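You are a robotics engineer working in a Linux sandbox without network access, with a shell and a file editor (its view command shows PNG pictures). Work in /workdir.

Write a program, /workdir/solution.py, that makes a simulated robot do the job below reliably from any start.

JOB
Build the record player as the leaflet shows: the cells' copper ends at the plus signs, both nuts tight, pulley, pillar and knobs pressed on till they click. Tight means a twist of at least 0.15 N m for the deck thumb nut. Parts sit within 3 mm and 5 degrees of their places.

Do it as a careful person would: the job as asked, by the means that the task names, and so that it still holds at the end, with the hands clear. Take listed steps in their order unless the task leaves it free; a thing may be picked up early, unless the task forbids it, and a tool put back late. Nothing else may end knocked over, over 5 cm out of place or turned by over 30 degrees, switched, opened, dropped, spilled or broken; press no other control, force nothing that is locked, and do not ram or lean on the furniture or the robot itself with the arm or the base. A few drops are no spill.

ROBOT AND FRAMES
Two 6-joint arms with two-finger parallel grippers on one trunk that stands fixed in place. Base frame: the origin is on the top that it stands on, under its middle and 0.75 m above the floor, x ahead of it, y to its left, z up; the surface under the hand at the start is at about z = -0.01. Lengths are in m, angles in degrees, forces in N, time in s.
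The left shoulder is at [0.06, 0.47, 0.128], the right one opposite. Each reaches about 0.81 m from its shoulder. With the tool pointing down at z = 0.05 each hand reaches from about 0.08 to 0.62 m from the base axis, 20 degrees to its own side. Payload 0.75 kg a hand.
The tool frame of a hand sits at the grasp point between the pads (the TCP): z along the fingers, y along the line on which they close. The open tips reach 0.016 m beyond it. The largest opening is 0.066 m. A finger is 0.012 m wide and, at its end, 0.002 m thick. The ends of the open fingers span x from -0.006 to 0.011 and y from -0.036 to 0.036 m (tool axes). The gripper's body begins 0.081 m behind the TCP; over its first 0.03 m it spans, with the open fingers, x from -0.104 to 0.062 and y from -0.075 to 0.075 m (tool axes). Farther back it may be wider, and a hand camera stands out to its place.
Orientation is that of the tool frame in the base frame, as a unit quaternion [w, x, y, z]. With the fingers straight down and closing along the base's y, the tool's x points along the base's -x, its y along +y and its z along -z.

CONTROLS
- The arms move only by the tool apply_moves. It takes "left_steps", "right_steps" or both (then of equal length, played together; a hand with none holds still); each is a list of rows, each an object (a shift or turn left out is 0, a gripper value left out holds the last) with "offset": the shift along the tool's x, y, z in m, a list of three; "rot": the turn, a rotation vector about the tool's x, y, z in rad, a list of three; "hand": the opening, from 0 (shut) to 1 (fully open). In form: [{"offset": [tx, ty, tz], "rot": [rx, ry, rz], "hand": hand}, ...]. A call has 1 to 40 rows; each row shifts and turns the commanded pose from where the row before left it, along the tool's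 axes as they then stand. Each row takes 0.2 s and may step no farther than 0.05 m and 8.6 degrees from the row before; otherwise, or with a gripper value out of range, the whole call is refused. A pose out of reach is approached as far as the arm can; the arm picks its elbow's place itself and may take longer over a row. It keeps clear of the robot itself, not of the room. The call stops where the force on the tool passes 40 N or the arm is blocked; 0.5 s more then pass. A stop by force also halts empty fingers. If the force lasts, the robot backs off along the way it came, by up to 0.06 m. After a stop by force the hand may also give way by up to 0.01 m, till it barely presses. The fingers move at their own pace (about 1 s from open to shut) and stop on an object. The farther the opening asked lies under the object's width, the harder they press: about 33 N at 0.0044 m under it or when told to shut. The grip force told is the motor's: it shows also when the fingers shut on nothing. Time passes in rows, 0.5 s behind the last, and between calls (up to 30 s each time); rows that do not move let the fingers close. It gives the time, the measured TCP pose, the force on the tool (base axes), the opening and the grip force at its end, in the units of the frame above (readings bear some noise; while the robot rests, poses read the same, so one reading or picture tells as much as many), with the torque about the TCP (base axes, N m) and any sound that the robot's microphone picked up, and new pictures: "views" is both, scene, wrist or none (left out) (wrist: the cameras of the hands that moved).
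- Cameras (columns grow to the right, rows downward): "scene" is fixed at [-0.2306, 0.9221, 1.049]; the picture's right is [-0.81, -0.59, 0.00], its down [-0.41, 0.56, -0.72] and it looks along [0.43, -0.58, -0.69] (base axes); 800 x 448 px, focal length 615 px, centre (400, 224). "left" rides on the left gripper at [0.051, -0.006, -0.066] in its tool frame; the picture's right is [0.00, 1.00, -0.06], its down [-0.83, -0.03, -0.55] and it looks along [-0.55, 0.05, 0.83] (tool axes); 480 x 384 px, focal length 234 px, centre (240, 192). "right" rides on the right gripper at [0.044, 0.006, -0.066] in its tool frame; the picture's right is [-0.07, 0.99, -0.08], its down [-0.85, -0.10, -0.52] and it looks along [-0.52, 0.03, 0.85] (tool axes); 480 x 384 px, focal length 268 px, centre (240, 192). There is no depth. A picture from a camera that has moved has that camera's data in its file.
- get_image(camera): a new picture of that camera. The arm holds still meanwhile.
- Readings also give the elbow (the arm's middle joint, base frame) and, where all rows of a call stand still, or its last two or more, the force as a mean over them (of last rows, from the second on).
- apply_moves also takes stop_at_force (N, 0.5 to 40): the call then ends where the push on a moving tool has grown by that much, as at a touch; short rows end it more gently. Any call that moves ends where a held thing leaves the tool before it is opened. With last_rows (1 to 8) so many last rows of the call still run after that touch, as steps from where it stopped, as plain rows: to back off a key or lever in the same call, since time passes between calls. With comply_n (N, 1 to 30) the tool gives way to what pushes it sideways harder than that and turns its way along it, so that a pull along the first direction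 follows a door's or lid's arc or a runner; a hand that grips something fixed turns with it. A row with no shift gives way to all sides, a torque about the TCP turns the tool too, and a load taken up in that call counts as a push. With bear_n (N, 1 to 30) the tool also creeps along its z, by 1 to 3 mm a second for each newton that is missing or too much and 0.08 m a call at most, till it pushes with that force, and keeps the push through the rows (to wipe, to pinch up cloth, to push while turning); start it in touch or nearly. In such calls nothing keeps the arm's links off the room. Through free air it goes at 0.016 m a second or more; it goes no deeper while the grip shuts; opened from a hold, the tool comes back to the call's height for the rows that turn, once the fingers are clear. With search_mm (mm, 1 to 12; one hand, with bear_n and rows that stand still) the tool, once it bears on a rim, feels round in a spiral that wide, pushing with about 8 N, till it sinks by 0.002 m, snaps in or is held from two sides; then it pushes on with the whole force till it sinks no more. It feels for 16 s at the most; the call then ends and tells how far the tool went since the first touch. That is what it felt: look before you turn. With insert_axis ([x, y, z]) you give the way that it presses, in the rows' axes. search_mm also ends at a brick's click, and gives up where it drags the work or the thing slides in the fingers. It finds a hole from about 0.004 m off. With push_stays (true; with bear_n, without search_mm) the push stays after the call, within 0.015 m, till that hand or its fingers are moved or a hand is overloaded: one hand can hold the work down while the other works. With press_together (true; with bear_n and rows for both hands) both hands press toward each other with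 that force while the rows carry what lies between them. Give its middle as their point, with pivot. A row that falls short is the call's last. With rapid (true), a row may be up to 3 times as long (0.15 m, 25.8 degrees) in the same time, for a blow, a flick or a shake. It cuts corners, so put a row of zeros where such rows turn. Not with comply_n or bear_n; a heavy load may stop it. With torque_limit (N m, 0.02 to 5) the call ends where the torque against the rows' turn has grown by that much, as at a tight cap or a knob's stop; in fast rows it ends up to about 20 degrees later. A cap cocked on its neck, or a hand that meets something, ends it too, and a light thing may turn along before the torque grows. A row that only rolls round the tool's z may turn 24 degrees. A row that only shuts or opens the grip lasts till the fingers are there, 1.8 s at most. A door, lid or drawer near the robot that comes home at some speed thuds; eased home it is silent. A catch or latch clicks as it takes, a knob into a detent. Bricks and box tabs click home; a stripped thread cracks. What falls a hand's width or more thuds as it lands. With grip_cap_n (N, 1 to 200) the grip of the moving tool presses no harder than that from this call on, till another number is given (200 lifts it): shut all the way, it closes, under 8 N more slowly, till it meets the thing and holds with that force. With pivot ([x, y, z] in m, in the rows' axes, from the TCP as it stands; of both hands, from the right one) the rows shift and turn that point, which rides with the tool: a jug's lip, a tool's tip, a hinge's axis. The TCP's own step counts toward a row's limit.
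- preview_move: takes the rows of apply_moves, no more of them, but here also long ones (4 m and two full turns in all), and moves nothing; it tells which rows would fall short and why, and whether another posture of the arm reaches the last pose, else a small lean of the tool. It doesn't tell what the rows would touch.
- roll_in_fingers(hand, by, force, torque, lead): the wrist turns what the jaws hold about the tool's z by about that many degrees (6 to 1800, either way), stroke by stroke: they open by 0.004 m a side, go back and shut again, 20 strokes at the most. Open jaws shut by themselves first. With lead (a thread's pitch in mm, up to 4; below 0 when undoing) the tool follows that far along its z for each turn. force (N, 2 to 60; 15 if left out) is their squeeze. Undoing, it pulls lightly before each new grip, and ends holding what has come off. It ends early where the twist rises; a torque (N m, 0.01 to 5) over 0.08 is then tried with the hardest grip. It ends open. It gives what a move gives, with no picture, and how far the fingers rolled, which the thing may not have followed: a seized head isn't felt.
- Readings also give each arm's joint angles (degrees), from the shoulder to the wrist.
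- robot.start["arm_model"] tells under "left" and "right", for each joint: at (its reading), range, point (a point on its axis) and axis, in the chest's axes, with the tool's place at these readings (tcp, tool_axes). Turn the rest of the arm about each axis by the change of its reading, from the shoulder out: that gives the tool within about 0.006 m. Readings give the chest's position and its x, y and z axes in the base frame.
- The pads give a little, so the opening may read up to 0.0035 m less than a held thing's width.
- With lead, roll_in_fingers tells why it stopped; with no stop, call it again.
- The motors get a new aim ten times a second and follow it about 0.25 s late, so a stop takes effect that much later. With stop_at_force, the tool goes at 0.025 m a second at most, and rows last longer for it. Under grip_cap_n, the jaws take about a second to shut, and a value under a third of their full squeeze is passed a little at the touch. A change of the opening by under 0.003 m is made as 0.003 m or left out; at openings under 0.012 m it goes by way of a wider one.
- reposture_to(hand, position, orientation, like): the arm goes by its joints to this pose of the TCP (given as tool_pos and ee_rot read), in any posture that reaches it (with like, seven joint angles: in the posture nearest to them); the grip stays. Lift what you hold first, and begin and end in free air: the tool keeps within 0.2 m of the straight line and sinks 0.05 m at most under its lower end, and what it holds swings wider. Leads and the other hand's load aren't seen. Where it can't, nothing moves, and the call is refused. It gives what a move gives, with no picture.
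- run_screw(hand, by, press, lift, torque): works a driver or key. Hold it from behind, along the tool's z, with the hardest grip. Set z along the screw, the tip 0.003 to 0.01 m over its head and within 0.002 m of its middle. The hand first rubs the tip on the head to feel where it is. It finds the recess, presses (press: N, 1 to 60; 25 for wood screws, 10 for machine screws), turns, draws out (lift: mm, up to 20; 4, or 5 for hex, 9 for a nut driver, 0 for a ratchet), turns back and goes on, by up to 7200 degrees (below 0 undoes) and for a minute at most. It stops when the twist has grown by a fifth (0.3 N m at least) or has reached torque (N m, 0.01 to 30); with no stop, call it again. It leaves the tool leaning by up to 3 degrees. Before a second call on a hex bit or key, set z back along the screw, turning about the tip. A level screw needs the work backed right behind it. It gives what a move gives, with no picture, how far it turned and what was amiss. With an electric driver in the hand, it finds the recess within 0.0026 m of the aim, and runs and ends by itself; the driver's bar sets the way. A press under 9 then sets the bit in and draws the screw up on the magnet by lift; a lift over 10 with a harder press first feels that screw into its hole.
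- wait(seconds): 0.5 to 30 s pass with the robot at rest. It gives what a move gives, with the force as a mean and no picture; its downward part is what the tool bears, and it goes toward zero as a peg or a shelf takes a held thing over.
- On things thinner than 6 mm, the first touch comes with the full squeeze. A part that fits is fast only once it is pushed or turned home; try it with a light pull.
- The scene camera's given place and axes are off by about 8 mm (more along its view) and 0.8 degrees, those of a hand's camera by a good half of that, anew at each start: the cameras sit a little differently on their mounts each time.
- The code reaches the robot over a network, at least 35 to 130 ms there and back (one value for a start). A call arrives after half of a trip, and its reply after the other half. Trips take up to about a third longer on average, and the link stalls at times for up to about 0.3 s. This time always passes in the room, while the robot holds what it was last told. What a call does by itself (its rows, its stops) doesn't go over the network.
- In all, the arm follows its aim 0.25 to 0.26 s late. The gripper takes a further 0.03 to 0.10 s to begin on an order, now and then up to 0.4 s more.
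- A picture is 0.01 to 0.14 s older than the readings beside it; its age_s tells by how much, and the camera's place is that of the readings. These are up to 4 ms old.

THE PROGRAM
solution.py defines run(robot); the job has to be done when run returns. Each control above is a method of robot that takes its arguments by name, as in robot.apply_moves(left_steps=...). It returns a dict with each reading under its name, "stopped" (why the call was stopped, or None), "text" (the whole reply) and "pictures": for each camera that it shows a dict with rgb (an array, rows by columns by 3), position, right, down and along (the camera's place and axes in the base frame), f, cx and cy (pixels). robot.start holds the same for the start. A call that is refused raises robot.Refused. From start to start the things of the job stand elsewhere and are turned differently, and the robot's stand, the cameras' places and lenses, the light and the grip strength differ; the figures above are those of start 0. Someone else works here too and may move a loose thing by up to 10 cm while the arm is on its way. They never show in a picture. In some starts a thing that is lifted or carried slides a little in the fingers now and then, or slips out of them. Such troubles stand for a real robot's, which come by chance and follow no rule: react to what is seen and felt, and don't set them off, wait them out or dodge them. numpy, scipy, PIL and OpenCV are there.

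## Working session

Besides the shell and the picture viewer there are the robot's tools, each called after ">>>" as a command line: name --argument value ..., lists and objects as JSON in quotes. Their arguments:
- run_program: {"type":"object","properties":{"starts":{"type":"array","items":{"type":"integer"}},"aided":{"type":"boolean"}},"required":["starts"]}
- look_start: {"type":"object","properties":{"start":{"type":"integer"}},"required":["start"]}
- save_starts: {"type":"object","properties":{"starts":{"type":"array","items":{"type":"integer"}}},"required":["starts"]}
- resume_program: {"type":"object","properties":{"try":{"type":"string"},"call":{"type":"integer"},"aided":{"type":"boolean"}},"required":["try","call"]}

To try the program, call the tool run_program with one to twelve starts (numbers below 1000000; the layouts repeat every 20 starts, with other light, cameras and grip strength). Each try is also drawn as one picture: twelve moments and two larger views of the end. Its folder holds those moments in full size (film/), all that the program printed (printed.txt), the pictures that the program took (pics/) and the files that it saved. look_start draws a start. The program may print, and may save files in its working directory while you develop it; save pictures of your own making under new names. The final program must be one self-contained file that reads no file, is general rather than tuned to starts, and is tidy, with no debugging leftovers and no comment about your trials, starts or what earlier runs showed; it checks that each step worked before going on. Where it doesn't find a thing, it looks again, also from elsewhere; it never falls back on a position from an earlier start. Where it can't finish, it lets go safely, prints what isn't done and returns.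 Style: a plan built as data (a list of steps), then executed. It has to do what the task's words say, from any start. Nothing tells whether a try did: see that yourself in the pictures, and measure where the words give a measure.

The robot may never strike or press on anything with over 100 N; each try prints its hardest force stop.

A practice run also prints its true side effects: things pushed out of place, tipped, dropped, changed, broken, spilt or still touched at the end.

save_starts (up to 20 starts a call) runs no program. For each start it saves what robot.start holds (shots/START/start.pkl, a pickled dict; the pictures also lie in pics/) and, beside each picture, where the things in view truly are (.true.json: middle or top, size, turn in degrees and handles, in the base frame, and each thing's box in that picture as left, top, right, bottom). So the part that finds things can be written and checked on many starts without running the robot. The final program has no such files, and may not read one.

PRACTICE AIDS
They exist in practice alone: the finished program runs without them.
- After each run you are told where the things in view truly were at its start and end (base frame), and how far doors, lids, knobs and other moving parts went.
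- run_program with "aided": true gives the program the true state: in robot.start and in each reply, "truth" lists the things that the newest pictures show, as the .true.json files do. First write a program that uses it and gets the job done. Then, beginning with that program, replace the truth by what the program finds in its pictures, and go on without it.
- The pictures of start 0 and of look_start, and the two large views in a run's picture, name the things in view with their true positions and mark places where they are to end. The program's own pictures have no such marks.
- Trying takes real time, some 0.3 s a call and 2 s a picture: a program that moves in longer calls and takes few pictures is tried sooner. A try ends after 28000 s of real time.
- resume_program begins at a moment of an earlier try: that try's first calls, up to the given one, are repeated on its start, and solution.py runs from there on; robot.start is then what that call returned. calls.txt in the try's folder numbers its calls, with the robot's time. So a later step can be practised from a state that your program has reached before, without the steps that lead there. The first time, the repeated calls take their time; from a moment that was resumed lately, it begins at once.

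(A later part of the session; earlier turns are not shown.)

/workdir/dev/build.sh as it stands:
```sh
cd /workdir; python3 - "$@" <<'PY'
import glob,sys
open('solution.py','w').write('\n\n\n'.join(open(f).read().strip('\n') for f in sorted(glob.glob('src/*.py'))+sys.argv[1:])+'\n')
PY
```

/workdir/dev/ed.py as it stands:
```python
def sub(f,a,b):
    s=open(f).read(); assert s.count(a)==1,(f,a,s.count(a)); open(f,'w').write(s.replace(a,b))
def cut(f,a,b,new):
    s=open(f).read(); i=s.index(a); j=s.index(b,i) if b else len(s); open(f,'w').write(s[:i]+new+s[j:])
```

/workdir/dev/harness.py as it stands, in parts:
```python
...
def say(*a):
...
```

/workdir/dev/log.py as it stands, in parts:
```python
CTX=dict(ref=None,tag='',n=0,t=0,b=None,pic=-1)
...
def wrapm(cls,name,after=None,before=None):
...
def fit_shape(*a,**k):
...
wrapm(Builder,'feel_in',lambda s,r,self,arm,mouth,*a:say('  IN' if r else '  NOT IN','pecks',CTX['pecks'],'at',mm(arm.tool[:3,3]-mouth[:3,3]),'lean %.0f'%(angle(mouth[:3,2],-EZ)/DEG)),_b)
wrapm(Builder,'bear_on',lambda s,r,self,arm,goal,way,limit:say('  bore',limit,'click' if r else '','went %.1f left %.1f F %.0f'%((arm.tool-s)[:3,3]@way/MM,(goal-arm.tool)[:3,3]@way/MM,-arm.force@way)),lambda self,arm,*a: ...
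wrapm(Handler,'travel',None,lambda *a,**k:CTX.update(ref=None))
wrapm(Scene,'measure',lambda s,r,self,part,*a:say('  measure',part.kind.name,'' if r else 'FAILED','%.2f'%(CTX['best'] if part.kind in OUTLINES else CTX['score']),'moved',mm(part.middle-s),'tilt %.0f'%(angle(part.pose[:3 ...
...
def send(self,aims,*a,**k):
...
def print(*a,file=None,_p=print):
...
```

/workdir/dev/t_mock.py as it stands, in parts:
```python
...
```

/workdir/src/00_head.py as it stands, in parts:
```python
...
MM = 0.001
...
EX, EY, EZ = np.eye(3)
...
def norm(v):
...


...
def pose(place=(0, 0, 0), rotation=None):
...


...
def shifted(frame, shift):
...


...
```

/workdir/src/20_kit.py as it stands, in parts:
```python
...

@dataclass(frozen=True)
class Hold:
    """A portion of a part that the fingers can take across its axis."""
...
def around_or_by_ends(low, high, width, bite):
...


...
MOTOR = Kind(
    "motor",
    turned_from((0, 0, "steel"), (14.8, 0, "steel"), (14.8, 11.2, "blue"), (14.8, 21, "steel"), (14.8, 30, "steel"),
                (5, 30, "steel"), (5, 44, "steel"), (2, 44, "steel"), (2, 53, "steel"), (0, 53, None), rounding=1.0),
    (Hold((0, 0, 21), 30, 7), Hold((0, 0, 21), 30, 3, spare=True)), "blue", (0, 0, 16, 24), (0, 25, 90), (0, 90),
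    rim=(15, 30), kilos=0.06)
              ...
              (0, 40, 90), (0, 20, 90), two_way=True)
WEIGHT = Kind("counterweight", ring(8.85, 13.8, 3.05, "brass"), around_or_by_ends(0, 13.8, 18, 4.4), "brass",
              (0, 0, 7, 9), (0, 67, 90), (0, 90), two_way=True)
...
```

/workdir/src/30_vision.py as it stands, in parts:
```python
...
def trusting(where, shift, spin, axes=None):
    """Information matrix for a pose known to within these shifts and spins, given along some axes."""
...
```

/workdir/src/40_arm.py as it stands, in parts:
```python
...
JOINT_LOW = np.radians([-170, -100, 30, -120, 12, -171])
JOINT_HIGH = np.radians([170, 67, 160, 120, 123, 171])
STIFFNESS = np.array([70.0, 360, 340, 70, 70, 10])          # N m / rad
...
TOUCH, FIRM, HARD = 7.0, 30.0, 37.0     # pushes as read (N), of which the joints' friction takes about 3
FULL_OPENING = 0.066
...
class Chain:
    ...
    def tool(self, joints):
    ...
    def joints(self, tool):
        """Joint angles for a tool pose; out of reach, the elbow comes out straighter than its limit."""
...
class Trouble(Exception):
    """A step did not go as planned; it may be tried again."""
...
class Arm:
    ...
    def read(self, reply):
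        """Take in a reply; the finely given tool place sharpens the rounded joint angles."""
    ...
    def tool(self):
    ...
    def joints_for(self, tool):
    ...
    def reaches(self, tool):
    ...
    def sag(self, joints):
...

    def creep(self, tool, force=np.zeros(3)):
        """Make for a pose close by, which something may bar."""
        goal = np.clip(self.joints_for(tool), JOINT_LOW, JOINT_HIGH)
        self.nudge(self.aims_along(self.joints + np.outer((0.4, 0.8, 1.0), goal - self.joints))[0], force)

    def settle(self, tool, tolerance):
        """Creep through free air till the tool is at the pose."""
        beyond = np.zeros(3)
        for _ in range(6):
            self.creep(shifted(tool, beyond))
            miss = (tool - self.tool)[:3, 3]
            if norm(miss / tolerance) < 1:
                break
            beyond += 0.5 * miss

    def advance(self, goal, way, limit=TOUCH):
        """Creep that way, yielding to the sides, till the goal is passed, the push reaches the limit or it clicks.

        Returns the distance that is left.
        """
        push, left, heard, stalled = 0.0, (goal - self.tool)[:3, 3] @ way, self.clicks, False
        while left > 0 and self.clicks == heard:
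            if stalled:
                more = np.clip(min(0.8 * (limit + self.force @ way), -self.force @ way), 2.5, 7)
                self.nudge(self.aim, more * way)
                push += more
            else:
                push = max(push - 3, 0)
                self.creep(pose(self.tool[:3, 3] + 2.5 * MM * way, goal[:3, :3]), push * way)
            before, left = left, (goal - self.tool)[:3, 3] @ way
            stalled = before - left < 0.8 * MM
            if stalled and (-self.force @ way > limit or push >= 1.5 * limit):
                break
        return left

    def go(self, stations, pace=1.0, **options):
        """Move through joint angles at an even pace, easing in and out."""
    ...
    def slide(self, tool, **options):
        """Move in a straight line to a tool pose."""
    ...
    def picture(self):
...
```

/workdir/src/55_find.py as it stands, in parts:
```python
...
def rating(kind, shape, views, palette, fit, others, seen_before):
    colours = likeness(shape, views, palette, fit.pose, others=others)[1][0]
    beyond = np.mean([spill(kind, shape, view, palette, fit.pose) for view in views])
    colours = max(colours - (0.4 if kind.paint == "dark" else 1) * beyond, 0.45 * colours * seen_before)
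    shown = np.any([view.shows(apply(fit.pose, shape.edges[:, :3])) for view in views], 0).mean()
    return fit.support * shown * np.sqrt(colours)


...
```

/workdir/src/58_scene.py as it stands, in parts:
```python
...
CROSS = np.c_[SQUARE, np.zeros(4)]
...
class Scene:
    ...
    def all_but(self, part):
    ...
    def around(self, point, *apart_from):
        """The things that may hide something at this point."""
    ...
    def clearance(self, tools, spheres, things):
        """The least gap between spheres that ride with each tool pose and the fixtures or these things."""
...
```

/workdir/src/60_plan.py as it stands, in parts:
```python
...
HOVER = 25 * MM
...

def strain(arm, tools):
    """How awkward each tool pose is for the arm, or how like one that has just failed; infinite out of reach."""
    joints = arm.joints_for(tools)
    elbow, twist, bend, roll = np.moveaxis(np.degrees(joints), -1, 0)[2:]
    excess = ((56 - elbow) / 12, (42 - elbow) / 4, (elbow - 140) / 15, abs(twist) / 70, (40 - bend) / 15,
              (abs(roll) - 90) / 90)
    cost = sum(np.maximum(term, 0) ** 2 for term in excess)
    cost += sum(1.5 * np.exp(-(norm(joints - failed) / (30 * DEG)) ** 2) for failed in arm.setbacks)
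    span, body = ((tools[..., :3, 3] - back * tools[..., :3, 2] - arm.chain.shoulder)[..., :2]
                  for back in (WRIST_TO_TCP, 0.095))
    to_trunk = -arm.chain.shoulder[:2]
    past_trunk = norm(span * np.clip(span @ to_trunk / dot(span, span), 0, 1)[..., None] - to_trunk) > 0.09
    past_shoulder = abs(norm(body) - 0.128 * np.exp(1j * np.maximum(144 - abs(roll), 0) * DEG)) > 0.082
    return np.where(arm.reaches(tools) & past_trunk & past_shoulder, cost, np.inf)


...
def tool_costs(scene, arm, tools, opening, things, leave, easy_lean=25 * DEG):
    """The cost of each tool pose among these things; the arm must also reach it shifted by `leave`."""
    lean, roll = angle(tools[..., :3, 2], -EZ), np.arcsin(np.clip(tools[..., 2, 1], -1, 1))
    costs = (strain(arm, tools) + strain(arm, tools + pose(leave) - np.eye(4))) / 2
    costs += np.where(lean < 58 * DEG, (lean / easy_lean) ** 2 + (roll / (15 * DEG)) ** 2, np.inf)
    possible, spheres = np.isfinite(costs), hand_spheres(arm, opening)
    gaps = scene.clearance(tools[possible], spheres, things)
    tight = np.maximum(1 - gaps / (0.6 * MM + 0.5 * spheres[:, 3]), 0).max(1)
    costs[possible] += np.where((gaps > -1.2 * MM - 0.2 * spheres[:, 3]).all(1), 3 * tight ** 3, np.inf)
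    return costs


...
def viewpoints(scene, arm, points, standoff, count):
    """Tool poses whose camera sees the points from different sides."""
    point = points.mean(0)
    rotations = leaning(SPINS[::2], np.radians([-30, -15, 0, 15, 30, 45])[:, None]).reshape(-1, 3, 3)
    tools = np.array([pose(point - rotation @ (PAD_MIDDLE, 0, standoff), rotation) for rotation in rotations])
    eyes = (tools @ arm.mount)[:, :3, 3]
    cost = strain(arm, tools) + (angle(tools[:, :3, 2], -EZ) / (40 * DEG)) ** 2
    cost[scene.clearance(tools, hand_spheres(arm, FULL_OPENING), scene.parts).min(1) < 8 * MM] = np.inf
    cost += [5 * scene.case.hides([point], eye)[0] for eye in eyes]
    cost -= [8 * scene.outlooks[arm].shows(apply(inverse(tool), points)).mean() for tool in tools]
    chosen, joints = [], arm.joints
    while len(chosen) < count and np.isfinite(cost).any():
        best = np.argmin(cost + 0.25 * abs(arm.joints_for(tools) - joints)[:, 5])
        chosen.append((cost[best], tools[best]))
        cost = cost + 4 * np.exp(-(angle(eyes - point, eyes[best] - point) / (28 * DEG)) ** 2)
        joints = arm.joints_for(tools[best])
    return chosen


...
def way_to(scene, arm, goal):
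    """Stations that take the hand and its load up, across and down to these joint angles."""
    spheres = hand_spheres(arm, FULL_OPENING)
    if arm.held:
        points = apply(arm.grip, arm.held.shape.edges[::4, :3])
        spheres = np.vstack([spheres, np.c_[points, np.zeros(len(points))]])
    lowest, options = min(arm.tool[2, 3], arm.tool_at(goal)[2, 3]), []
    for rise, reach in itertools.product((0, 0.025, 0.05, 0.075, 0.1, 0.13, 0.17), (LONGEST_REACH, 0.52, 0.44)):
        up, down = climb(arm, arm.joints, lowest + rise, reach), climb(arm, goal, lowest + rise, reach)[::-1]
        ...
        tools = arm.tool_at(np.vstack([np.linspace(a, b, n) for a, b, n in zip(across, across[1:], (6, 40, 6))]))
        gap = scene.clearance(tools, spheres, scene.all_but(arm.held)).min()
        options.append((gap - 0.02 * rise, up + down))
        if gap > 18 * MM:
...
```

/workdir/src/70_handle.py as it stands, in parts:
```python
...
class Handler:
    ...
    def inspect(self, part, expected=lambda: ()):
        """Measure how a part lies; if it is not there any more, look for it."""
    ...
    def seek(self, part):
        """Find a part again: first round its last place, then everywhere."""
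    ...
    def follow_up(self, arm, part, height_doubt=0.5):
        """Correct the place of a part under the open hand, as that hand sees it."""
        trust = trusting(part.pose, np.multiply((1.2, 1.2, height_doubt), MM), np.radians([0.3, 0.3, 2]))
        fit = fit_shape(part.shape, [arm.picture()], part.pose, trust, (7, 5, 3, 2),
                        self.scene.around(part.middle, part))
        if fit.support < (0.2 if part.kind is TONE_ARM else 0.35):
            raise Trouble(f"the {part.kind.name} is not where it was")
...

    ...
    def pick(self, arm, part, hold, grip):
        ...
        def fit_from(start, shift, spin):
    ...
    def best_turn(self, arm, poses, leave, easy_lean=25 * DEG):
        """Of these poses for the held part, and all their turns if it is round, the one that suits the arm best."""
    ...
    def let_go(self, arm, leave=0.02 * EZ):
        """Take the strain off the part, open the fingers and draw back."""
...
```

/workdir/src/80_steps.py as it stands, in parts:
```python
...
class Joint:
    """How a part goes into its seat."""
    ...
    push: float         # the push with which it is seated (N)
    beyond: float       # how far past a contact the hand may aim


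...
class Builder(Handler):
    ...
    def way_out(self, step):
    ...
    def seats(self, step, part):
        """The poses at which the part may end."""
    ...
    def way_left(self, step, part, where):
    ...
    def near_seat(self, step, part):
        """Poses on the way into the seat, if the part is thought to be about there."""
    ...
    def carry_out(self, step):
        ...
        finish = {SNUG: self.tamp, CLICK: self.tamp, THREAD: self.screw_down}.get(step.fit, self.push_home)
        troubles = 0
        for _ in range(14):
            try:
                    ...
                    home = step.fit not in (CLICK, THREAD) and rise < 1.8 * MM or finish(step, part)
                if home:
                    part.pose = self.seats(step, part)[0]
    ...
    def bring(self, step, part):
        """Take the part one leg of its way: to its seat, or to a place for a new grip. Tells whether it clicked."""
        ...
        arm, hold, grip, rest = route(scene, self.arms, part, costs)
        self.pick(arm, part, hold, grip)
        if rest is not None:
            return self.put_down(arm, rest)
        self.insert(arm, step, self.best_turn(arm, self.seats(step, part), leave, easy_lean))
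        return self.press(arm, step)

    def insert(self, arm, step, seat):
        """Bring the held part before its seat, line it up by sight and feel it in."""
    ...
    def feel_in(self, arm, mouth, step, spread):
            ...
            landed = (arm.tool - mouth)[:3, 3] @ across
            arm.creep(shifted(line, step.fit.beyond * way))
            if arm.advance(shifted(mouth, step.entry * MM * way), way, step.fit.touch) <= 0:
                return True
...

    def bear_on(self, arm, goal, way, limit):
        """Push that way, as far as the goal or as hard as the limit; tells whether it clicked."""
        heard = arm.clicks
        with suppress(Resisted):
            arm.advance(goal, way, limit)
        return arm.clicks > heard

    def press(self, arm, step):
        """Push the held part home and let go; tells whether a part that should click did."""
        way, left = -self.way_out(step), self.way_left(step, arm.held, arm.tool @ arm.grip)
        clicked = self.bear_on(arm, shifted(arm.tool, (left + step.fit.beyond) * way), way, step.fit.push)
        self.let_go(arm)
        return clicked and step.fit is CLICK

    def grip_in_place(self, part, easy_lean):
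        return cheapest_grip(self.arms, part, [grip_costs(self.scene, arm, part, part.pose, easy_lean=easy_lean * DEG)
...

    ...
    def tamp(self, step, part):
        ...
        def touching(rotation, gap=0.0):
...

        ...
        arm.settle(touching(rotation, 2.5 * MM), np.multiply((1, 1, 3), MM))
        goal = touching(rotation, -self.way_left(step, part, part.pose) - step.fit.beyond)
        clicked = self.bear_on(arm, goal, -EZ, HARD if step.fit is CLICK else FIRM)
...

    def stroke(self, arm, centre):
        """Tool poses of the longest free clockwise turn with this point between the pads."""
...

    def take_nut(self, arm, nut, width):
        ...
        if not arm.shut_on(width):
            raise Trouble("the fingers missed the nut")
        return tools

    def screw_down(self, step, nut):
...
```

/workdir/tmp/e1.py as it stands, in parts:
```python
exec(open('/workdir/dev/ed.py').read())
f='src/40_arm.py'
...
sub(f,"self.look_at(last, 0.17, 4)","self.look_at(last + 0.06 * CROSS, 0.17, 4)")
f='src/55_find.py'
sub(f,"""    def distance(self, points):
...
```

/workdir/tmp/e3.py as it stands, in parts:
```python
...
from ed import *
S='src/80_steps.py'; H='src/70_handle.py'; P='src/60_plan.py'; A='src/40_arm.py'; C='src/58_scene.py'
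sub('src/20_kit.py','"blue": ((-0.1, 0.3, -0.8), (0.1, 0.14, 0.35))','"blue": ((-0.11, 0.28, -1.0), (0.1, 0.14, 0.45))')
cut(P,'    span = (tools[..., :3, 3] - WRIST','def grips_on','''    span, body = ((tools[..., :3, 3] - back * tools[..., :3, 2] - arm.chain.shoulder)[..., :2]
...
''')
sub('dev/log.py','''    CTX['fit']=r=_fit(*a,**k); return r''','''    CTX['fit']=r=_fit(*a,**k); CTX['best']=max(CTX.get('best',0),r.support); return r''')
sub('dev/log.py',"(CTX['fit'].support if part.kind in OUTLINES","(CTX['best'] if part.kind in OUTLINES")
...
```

View /workdir/tmp/a.png

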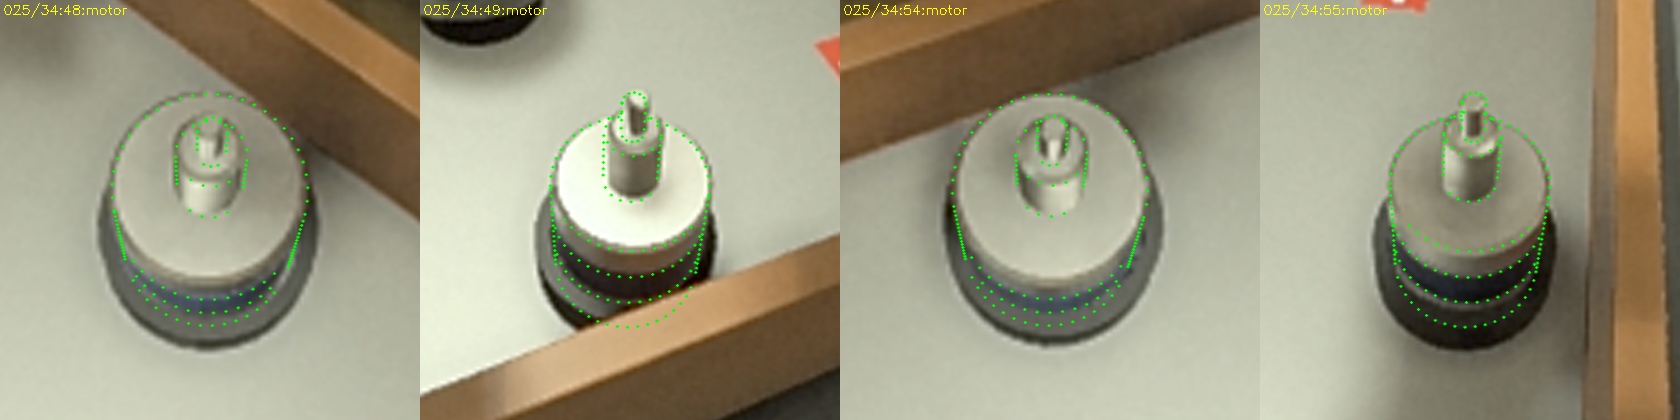

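```bash
cd /workdir && cp -r src /tmp/src_before_027 && python3 - <<'E'
exec(open('dev/ed.py').read())
# motor colour
sub('src/55_find.py','''    colours = max(colours - (0.4 if kind.paint == "dark" else 1) * beyond, 0.45 * colours * seen_before)
''','''    least = 0.4 if kind is MOTOR else 0.45 * colours     # the motor's narrow band turns black in the shade
    colours = max(colours - (0.4 if kind.paint == "dark" else 1) * beyond, least * seen_before)
''')
# arm
f='src/40_arm.py'
sub(f,'[170, 67, 160, 120, 123, 171]','[170, 67, 156, 120, 123, 171]')
sub(f,'''        """Creep through free air till the tool is at the pose."""''','''        """Creep through free air till the tool is at the pose, or stands on something."""''')
sub(f,'''            if norm(miss / tolerance) < 1:''','''            if norm(miss / tolerance) < 1 or self.force[2] > 2 * TOUCH:''')
sub(f,'''        """Creep that way, yielding to the sides, till the goal is passed, the push reaches the limit or it clicks.

        Returns the distance that is left.
''','''        """Creep that way till the goal is passed, the push reaches the limit or it clicks.

        Going down, the tool yields to the sides. Returns the distance that is left.
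''')
sub(f,'''                self.creep(pose(self.tool[:3, 3] + 2.5 * MM * way, goal[:3, :3]), push * way)
''','''                ahead = self.tool[:3, 3] + 2.5 * MM * way
                on_line = goal[:3, 3] - max(left - 2.5 * MM, -0.5 * MM) * way
                self.creep(pose(ahead if way[2] < -0.5 else on_line, goal[:3, :3]), push * way)
''')
# plan
f='src/60_plan.py'
sub(f,'''def strain(arm, tools):
''','''def foot_gap(arm, tools, opening):
    """How far the fingers stay outside the zone round the arm's foot that the robot keeps them out of."""
    fingers = np.array([(0, side * (opening / 2 + 4 * MM), -19 * MM) for side in (1, -1)])
    fingers = fingers @ np.swapaxes(tools[..., :3, :3], -1, -2) + tools[..., None, :3, 3]
    beside, above = norm((fingers - arm.chain.shoulder)[..., :2]) - 0.093, fingers[..., 2] - 0.088
    return np.hypot(np.maximum(beside, 0), np.maximum(above, 0)).min(-1) - 0.038


def strain(arm, tools, opening):
''')
sub(f,'''    joints = arm.joints_for(tools)
    elbow,''','''    joints, gap = arm.joints_for(tools), foot_gap(arm, tools, opening) / MM
    elbow,''')
sub(f,'''              (abs(roll) - 90) / 90)''','''              (abs(roll) - 90) / 90, (16 - gap) / 7)''')
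sub(f,'''arm.reaches(tools) & past_trunk & past_shoulder,''','''arm.reaches(tools) & past_trunk & past_shoulder & (gap > -3),''')
sub(f,'''(strain(arm, tools) + strain(arm, tools + pose(leave) - np.eye(4))) / 2''','''(strain(arm, tools, opening) + strain(arm, tools + pose(leave) - np.eye(4), opening)) / 2''')
sub(f,'''    cost = strain(arm, tools) + (angle''','''    cost = strain(arm, tools, FULL_OPENING) + (angle''')
sub(f,'''        gap = scene.clearance(tools, spheres, scene.all_but(arm.held)).min()
''','''        gap = min(scene.clearance(tools, spheres, scene.all_but(arm.held)).min(),
                  foot_gap(arm, tools, FULL_OPENING).min())
''')
# handle
f='src/70_handle.py'
cut(f,'''        trust = trusting(part.pose, np.multiply((1.2, 1.2, height_doubt)''','''        if fit.support < (0.2 if''','''        def fit_from(start):
            trust = trusting(start, np.multiply((1.2, 1.2, height_doubt), MM), np.radians([0.3, 0.3, 2]))
            return fit_shape(part.shape, views, start, trust, (7, 5, 3, 2), self.scene.around(part.middle, part))

        views = [arm.picture()]
        fits = [fit_from(part.pose)] + [fit_from(shifted(part.pose, shift)) for shift in 3 * MM * CROSS]
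        fit = max(fits, key=lambda fit: fit.support + 0.15 * (fit is fits[0]))
''')
# steps
f='src/80_steps.py'
cut(f,'''    beyond: float ''','''@dataclass(frozen=True)
class Step''','''    beyond: float       # how far past its seat the hand may aim
    proofs: int = 0     # how often it is tried for its click or its twist, though it looks home


LOOSE, THREAD = Joint(TOUCH, TOUCH, 4 * MM), Joint(TOUCH, TOUCH, 4 * MM, 3)
SNUG, CLICK = Joint(TOUCH, 2 * TOUCH, 1.5 * MM), Joint(TOUCH, FIRM, 4 * MM, 3)
SIDEWAYS = Joint(0, 0, -0.7 * MM)


''')
cut(f,'''        troubles = 0
        for _ in range(14):''','''                if home:''','''        troubles, proofs, rise = 0, 0, None
        for _ in range(14):
            try:
                if troubles >= 2 and rise is None:
                    troubles = 0
                    self.seek(part)
                self.inspect(part, lambda: self.near_seat(step, part))
                rise = self.rise(step, part)
                if rise is None:
                    home, proofs = self.bring(step, part), 0
                else:
                    home = rise < 1.8 * MM and proofs >= step.fit.proofs or finish(step, part)
                    proofs += 1
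''')
sub(f,'''        self.insert(arm, step, self.best_turn(arm, self.seats(step, part), leave, easy_lean))
        return self.press(arm, step)
''','''        heard = arm.clicks
        self.insert(arm, step, self.best_turn(arm, self.seats(step, part), leave, easy_lean))
        self.press(arm, step)
        return step.fit is CLICK and arm.clicks > heard
''')
sub(f,'''            arm.creep(shifted(line, step.fit.beyond * way))
            if arm.advance(shifted(mouth, step.entry * MM * way), way, step.fit.touch) <= 0:''','''            arm.creep(shifted(line, max(step.fit.beyond, 1.5 * MM) * way))
            if arm.advance(shifted(line, step.entry * MM * way), way, step.fit.touch) < max(-2 * step.fit.beyond, 0):''')
cut(f,'''    def bear_on(self''','''    def grip_in_place''','''    def press(self, arm, step):
        """Push the held part home and let go."""
        way, left = -self.way_out(step), self.way_left(step, arm.held, arm.tool @ arm.grip)
        with suppress(Resisted):
            arm.advance(shifted(arm.tool, (left + step.fit.beyond) * way), way, step.fit.push)
        self.let_go(arm)

''')
sub(f,'''        self.pick(arm, part, hold, grip)
        return self.press(arm, step)
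''','''        self.pick(arm, part, hold, grip)
        self.press(arm, step)
''')
cut(f,'''        goal = touching(rotation, -self.way_left''','''    def stroke(''','''        goal, heard = touching(rotation, -self.way_left(step, part, part.pose) - step.fit.beyond), arm.clicks
        with suppress(Resisted):
            arm.advance(goal, -EZ, HARD if step.fit is CLICK else FIRM)
        arm.slide(shifted(arm.tool, HOVER * EZ), pace=0.4)
        return step.fit is CLICK and arm.clicks > heard

''')
sub(f,'''            raise Trouble("the fingers missed the nut")
''','''            raise Trouble("the fingers missed the nut")
        arm.relax()
''')
sub('src/40_arm.py','''    def creep(self, tool''','''    def relax(self):
        """Take the pull off the joints."""
        self.send([self.joints - self.sag(self.joints) + self.lag.mean(0)])

    def creep(self, tool''')
sub('src/20_kit.py','around_or_by_ends(0, 13.8, 18, 4.4)','around_or_by_ends(0, 13.8, 18, 3.0)')
f='dev/log.py'
cut(f,"wrapm(Builder,'bear_on'","wrapm(Handler,'travel'",'''def _adv0(arm,*a):
    if CTX['ref'] is None: CTX['ref']=arm.tool
    return arm.tool,arm.clicks
def _adv1(s,r,arm,goal,way,limit=TOUCH):
    if sys._getframe(2).f_code.co_name in ('press','tamp'): say('  bore',limit,'click' if arm.clicks>s[1] else '','went %.1f left %.1f F %.0f'%((arm.tool-s[0])[:3,3]@way/MM,r/MM,-arm.force@way))
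wrapm(Arm,'advance',_adv1,_adv0)
''')
E
bash dev/lg.sh 025/23 14 40 900; bash dev/lg.sh 025/22 14 40 700
```

```text
STEP 14 counterweight on the tone arm call 928 t 1518.7 real 3031
  measure counterweight  0.44 moved [-0.5 0.4 0.2] tilt 0 pic 171
    follow [0.1 -1.2 0.5] 0.83 pic 172
  picked left lean 0 off [-0.2 0.0 -0.3] w 15.8/17.2 33N
  put down at [210.0 -6.0 7.1] tilt 0
    grip moved [0.2 -0.1 -0.1] [-0.0 -0.0 -0.0] pic 173
  measure counterweight  0.79 moved [-0.9 0.9 -0.8] tilt 0 pic 175
    follow [-0.4 0.7 0.2] 0.81 pic 176
  picked right lean 45 off [-0.5 -0.0 0.1] w 15.8/17.2 33N
    grip moved [-0.0 -0.1 -0.0] [-0.1 -0.2 0.1] pic 177
    sight deck 0.99 [0.4 0.3 0.0]
    sight tone arm 0.48 [0.0 -0.8 -0.0]
    grip moved [0.0 -0.1 -0.0] [-0.0 -0.1 0.0] pic 178
    sight deck 0.95 [-0.0 -0.0 0.0]
    sight tone arm 0.25 [-0.6 0.7 -0.0]
[1.2 0.2 -0.8] 0 2; [-0.2 0.7 1.0] 0 -2; [0.1 -1.8 1.7] 0 -3;    TEXT heard: pop
[-2.0 -1.8 2.7] 0 -4; [-2.5 -3.2 4.6] 0 -2; [1.5 -1.4 -1.7] 0 1; [2.5 -0.7 -1.8] 0 0; [-0.5 -0.3 0.5] 0 -3; [-1.1 -2.0 1.2] 0 -3; [-4.6 -2.7 1.6] 0 -2; [-8.1 -2.4 3.4] 0 -2;   IN pecks 2 at [-8.1 -2.4 3.4] lean 47
[-11.7 -2.2 4.7] 0 -2; [-14.5 -2.3 5.6] 0 -3; [-17.7 -2.3 6.5] 0 -3; [-19.9 -3.7 7.8] 0 -2;   bore 0  went 11.8 left -0.9 F 9
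[-19.6 -3.9 7.6] 0 -2;     sight deck 0.77 [-0.2 -0.5 -0.3]
  measure counterweight  0.63 moved [4.6 2.0 -8.0] tilt 89 pic 180
  rise 2.6
  truth counterweight [106.8 78.5 77.5] tilt 130 yaw -79.0 case [0.389, 0.034] -81.0
    follow [0.3 -0.3 0.3] 0.68 pic 181
  picked right lean 15 off [-0.1 -0.0 -2.7] w 15.8/17.2 33N
[-2.4 0.5 1.3] 0 0; [-4.1 -0.3 3.1] 0 -0; [-4.8 -0.8 4.8] 0 -0;   bore 0  went 4.8 left -0.4 F 15
[-4.2 -0.5 4.2] 0 -0;     sight deck 0.77 [-0.2 0.0 0.1]
  measure counterweight  0.69 moved [3.0 2.4 -5.0] tilt 89 pic 183
  rise 1.6
  truth counterweight [106.6 77.4 77.5] tilt 126 yaw -79.0 case [0.389, 0.034] -81.0
  measure deck  0.54 moved [0.2 0.2 0.1] tilt 0 pic 185
    sight deck 0.85 [0.2 -0.2 -0.2]
[0.2 1.1 -0.1] 0 8; [0.0 0.9 -0.3] +7 14; [-0.3 0.9 -0.5] +7 17; [-0.7 0.2 -0.7] +7 19;    TEXT heard: snap
[-0.5 -0.0 -1.3] +7 20;   bore 37.0 click went 1.3 left 4.0 F 20
>> Done: counterweight on the tone arm
END 1026 t 1729.5 cpu 264
STEP 14 counterweight on the tone arm call 1053 t 1514.7 real 3420
  measure counterweight  0.79 moved [-0.0 0.6 0.1] tilt 90 pic 156
    follow [0.4 -0.3 0.1] 0.88 pic 157
  picked right lean 8 off [0.0 0.0 -1.8] w 15.6/17.7 30N
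    grip moved [0.3 -0.0 0.1] [0.0 0.4 0.1] pic 158
    sight deck 0.91 [0.7 -0.2 -1.1]
    sight tone arm 0.48 [-0.2 -0.4 0.0]
    grip moved [0.0 0.0 -0.1] [0.0 0.3 0.0] pic 159
    sight deck 0.76 [-0.3 -0.1 0.1]
    sight tone arm 0.65 [-0.1 0.1 0.1]
[2.6 -0.2 -0.3] 0 0; [0.1 1.2 -0.5] 0 -0; [-1.4 -0.7 -0.3] 0 0; [-4.0 -0.2 0.0] 0 0; [-5.8 0.0 0.1] 0 1; [-9.5 -0.8 -0.1] 0 -2;   IN pecks 1 at [-9.5 -0.8 -0.1] lean 14
[-11.2 -0.8 0.4] 0 0; [-13.5 -0.8 0.3] 0 0; [-16.3 -0.5 0.5] 0 0; [-18.6 -0.4 0.6] 0 -1; [-18.7 -0.9 0.9] 0 -4;   bore 0  went 9.3 left 0.8 F 8
[-18.6 -1.3 0.8] 0 -3;     sight deck 0.66 [0.1 -0.2 0.3]
  measure counterweight  0.67 moved [0.8 0.3 -2.2] tilt 90 pic 161
  rise 0.1
  truth counterweight [108.5 78.5 76.2] tilt 11 yaw -89.0 case [0.423, -0.003] -88.0
>> Done: counterweight on the tone arm
END 1087 t 1577.8 cpu 199
```

```bash
cd /workdir && python3 - <<'E'
exec(open('dev/ed.py').read())
sub('src/40_arm.py','max(left - 2.5 * MM, -0.5 * MM)','max(left - 2.5 * MM, -1.5 * MM)')
f='src/80_steps.py'
sub(f,'Joint(0, 0, -0.7 * MM)','Joint(0, 0, -1.2 * MM)')
sub(f,'max(step.fit.beyond, 1.5 * MM) * way','abs(step.fit.beyond) * way')
sub(f,' < max(-2 * step.fit.beyond, 0):',' <= 0:')
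E
cat full.py dev/t_route.py; (time python3 dev/t_route.py 9 4 16 1) 2>&1 | cut -c1-200; python3 dev/t_mock.py 4 2>&1 | tail -5
```

```text
_run=run
def run(robot):
    _run(Tap(robot)); say('END',CTX['n'],'t',CTX['t'],'cpu %d'%time.process_time())
exec(open('/workdir/dev/core.py').read()); exec(open('/workdir/dev/harness.py').read())
class Dry(Builder):
    def pick(s,arm,part,hold,grip):
        arm.held,arm.grip,arm.opening=part,inverse(grip),hold.width*s.scene.unit-.0015; s.s+='%s%d'%(arm.name[0],angle((part.pose@grip)[:3,2],-EZ)/DEG+.5)
    def to(s,arm,w): s.s+='>%d'%(angle((w@inverse(arm.grip))[:3,2],-EZ)/DEG+.5); arm.held.pose=w; arm.held=None
    def put_down(s,arm,w): s.to(arm,s.best_turn(arm,[w],.012*EZ))
    def insert(s,arm,step,w): s.to(arm,w)
    def press(s,*a): return True
for st in map(int,sys.argv[1:]):
    rb=FakeRobot(st); b=Dry.__new__(Dry); b.arms=A=[Arm(rb,h) for h in HANDS]; sc=b.scene=restore(A,pickle.load(open(f'/workdir/tmp/scene{st}.pkl','rb'))); o=[]; t0=time.time()
    for step in PLAN:
        if not [p for p in sc.parts if p.kind is step.kind and p not in sc.built]: continue
        part=b.choose(step); b.s=''
        try:
            for k in range(4):
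                if b.bring(step,part): break
            if step.fit is THREAD: a,h,g=b.grip_in_place(part,4); b.s+='(%s%d)'%(a.name[0],angle((part.pose@g)[:3,2],-EZ)/DEG+.5)
        except Trouble as e: b.s+='!!'+str(e)+str(part.pose[:3,2:].T)
        for a in A: a.held=None
        part.pose=b.seats(step,part)[0]; sc.built.append(part)
        if b.s[1:]!='0>0': o.append(step.kind.name[:3]+':'+b.s)
    print(st,'%ds'%(time.time()-t0),*o)
9 58s spe:r8>8r0>0r0>0r0>0 mot:r0>0r0>0r0>0r0>0 cel:l8>8l8>8l8>8l8>8 cel:l10>0l0>0l0>0l0>0 dec:l4>4l8>8l8>8l8>8 nut:r0>0r0>0r0>0r0>0(r0) nut:r0>0l8>8l8>8l8>8(l4) pil:r4>4r4>4r4>4r4>4 pul:r0>0r0>0r0>0r
4 44s spe:r8>8r0>0r0>0r0>0 mot:r14>14r14>14r14>14r14>14 cel:l8>8l8>8l8>8l8>8 cel:l0>0l0>0l0>0l0>0 dec:l14>14l14>14l14>14l14>14 nut:r0>0r0>0r0>0r0>0(r0) nut:r0>0l8>8l8>8l8>8(l4) pil:r4>4r8>8r8>8r8>8 pu
16 75s spe:r4>4r0>0r0>0r0>0 mot:r4>4r4>4r4>4r4>4 cel:l8>8l8>8l8>8l8>8 cel:l0>0l0>0l0>0l0>0 dec:l8>8l8>8l8>8l8>8 nut:r0>0r0>0r0>0r0>0(r0) nut:r0>0l8>8l14>14l14>14(l4) pil:r4>8r45>45r0>0r0>0 pul:r8>8r8>
1 80s spe:r0>0r0>0r0>0r0>0 mot:r0>0r0>0r0>0r0>0 cel:l0>0l4>4l4>4l4>4 cel:l0>0l0>0l0>0l0>0 dec:l4>4l4>4l4>4l4>4 nut:r0>0r0>0r0>0r0>0(r0) nut:r0>0l0>0l4>4l4>4(l0) pil:r0>0r0>0r0>0r0>0 pul:r0>0r0>0r0>0r0

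real	4m19.425s
user	4m19.909s
sys	0m1.223s
speaker in its ring 1; motor in its ring 1; first cell, copper end at the plus sign 1; second cell, copper end at the plus sign 1; deck over the studs 1; first nut tight 3; pillar pressed in 1; pulley pressed on 2; first knob pressed on 1; second knob pressed on 2; idler on its pin 1; platter on its boss 1; tone arm on the pillar and in its rest 1; counterweight on the tone arm 1; 
```

```bash
cd /workdir && python3 - <<'E'
exec(open('dev/ed.py').read())
sub('dev/t_route.py',"def press(s,*a): return True","def press(s,*a): s.ok=True")
sub('dev/t_route.py',"if b.bring(step,part): break","b.ok=False; b.bring(step,part)\n                if b.ok: break")
E
python3 dev/t_route.py 9 | cut -c1-300; bash dev/build.sh dev/harness.py dev/log.py full.py
```

```text
9 25s spe:r8>8 cel:l8>8 cel:l10>0 dec:l4>4 nut:r0>0(r0) nut:r0>0l8>8(l4) pil:r4>4 kno:r14>14 idl:r4>4 pla:r14>14 ton:r4>5 cou:r0>1
```

>>> run_program --starts '[29,20,25,27,28,30,33,35,37,38]' --aided true

```text
start 29: the simulator could not run this start; take another

start 20: the simulator could not run this start; take another

start 25: the simulator could not run this start; take another

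start 27: the simulator could not run this start; take another

start 28: the simulator could not run this start; take another

start 30: the simulator could not run this start; take another

start 33: the simulator could not run this start; take another

start 35: the simulator could not run this start; take another

start 37: the simulator could not run this start; take another

start 38: the simulator could not run this start; take another
```

```bash
cd /workdir; free -m; df -h /workdir /tmp | cat; ls runs | tail -12; python3 -c "import ast;ast.parse(open('solution.py').read());print('ok')"; ps aux --sort=-%mem | head -5 | cut -c1-200; du -sh runs
```

```text
               total        used        free      shared  buff/cache   available
Mem:            3984         363        3452          13         418        3621
Swap:              0           0           0
Filesystem      Size  Used Avail Use% Mounted on
/dev/vda        252G  9.8G   72G  12% /
/dev/vda        252G  9.8G   72G  12% /
026_start29
027_start29
028_start20
028_start25
028_start27
028_start28
028_start29
028_start30
028_start33
028_start35
028_start37
028_start38
ok
USER       PID %CPU %MEM    VSZ   RSS TTY      STAT START   TIME COMMAND
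root         1  0.4  0.3  68020 14996 ?        S<Ll 09:23   3:02 /process_api --firecracker-init --addr 0.0.0.0:2024 --max-ws-buffer-size 32768 --block-local-connections --log-vsock-port 5002 --contro
agent    16538  0.0  0.1   7112  4236 ?        R    19:46   0:00 ps aux --sort=-%mem
agent      450  0.0  0.0   6200  3668 ?        Ss   09:23   0:00 bash /dev/fd/3
7.7G	runs
```

```bash
cd /workdir && ls -la runs/028_start29 runs/028_start38; tail -3 runs/028_start29/out.txt 2>/dev/null | cut -c1-200
```

```text
runs/028_start29:
total 27976
drwxr-xr-x   4 agent agent     4096 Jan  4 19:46 .
drwxr-xr-x 126 agent agent     4096 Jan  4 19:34 ..
drwxr-xr-x   2 agent agent     4096 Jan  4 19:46 .link
-rw-r--r--   1 agent agent    51812 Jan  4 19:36 moves.pkl
-rw-r--r--   1 agent agent       50 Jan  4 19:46 out.txt
drwxr-xr-x   2 agent agent     4096 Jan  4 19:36 pics
-rw-r--r--   1 agent agent        0 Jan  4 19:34 printed.txt
-rw-r--r--   1 agent agent   125518 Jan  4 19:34 solution.py
-rw-r--r--   1 agent agent  1795207 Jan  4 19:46 states.pkl
-rw-r--r--   1 agent agent 26645310 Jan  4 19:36 views.pkl

runs/028_start38:
total 27976
drwxr-xr-x   4 agent agent     4096 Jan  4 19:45 .
drwxr-xr-x 126 agent agent     4096 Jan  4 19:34 ..
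drwxr-xr-x   2 agent agent     4096 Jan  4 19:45 .link
-rw-r--r--   1 agent agent    51908 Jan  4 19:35 moves.pkl
-rw-r--r--   1 agent agent       50 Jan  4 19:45 out.txt
drwxr-xr-x   2 agent agent     4096 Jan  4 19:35 pics
-rw-r--r--   1 agent agent        0 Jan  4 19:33 printed.txt
-rw-r--r--   1 agent agent   125518 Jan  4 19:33 solution.py
-rw-r--r--   1 agent agent  1795386 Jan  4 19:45 states.pkl
-rw-r--r--   1 agent agent 26644398 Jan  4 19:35 views.pkl
STEP 0 speaker in its ring call 78 t 164.0 real 0
```

```bash
cd /workdir && for d in runs/025_start2{1,2,9} runs/025_start36; do ls -l --time-style=full-iso $d/pics | sed -n '70,84p' | awk '{print $7,$9}' | cut -c1-8,19- | tr '\n' ' '; echo; grep "STEP [01] " $d/out.txt; done; for d in runs/028_*; do echo $d $(stat -c %y $d/views.pkl | cut -c12-19) $(stat -c %y $d/out.txt | cut -c12-19); done; cat dev/harness.py | head -20
```

```text
00:00:00 088_right.json 00:00:00 088_right.png 00:00:00 090_right.json 00:00:00 090_right.png 00:00:00 093_right.json 00:00:00 093_right.png 00:00:00 095_right.json 00:00:00 095_right.png 00:00:00 097_right.json 00:00:00 097_right.png 00:00:00 1000_left.json 00:00:00 1000_left.png 00:00:00 1002_left.json 00:00:00 1002_left.png 00:00:00 1005_left.json 
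STEP 0 speaker in its ring call 78 t 159.9 real 0
STEP 1 motor in its ring call 115 t 251.3 real 114
00:00:00 088_right.json 00:00:00 088_right.png 00:00:00 090_right.json 00:00:00 090_right.png 00:00:00 093_right.json 00:00:00 093_right.png 00:00:00 095_right.json 00:00:00 095_right.png 00:00:00 097_right.json 00:00:00 097_right.png 00:00:00 1004_right.json 00:00:00 1004_right.png 00:00:00 1006_right.json 00:00:00 1006_right.png 00:00:00 1020_right.json 
STEP 0 speaker in its ring call 78 t 156.6 real 0
STEP 1 motor in its ring call 105 t 233.0 real 74
00:00:00 088_right.json 00:00:00 088_right.png 00:00:00 091_right.json 00:00:00 091_right.png 00:00:00 094_right.json 00:00:00 094_right.png 00:00:00 096_right.json 00:00:00 096_right.png 00:00:00 098_right.json 00:00:00 098_right.png 00:00:00 1002_right.json 00:00:00 1002_right.png 00:00:00 1008_right.json 00:00:00 1008_right.png 00:00:00 1010_right.json 
STEP 0 speaker in its ring call 78 t 164.5 real 0
STEP 1 motor in its ring call 116 t 279.3 real 101
00:00:00 088_right.json 00:00:00 088_right.png 00:00:00 091_right.json 00:00:00 091_right.png 00:00:00 094_right.json 00:00:00 094_right.png 00:00:00 096_right.json 00:00:00 096_right.png 00:00:00 098_right.json 00:00:00 098_right.png 00:00:00 103_right.json 00:00:00 103_right.png 00:00:00 1044_left.json 00:00:00 1044_left.png 00:00:00 105_right.json 
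STEP 0 speaker in its ring call 78 t 163.4 real 0
STEP 1 motor in its ring call 106 t 252.2 real 86
runs/028_start20 19:35:05 19:45:03
runs/028_start25 19:36:18 19:46:28
runs/028_start27 19:35:46 19:46:14
runs/028_start28 19:35:47 19:46:07
runs/028_start29 19:36:19 19:46:17
runs/028_start30 19:35:41 19:46:05
runs/028_start33 19:35:06 19:45:10
runs/028_start35 19:35:06 19:45:14
runs/028_start37 19:35:46 19:46:09
runs/028_start38 19:35:06 19:45:18
import pickle, time
np.set_printoptions(precision=2,suppress=True,linewidth=200)
def say(*a):
    with open('out.txt','a') as f: print(*a,file=f)
def restore(arms,d):
    sc=Scene.__new__(Scene); s=d['unit']/MM; sc.unit=d['unit']; K={k.name:k for k in KINDS+(CASE,DECK)}
    sc.shapes={k:k.build(Shape(s,max(2.0,k.mark[3]/20))) for k in KINDS}
    sc.parts=[Thing(K[n],sc.shapes.get(K[n]) or K[n].build(Shape(s)),p) for n,p in d['parts']]; sc.case,sc.deck=sc.parts[:2]
    sc.board=Thing(BOARD,BOARD.build(Shape(s)),d['board']); sc.table=sc.board.pose[2,3]-12*sc.unit
    L=Shape(); L.solids=d['leaf'][0]; sc.fixtures=[sc.board,Thing(None,L,d['leaf'][1]),robot_body(arms)]
    sc.palette=Palette.__new__(Palette); sc.palette.odds=d['odds'].astype(np.float32); sc.palette.grey={}
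    for a in arms: a.zero_error,a.stand_error,a.wrist_error,a.mount,sc.palette.grey[a]=d['arms'][a.name]
    sc.clutter=d.get('clutter'); sc.built=[sc.parts[i] for i in d.get('built',[0])]
    sc.outlooks={}
    for a in arms:
        o=a.opening; a.opening=FULL_OPENING; v=HandView(a,a.robot.start['pictures'][a.name]); a.opening=o; sc.outlooks[a]=v.seen_from(v.tool)
    return sc
_send=Arm.send
def send(self,aims,*a,**k):
    q0,a0=self.joints,self.aim
```

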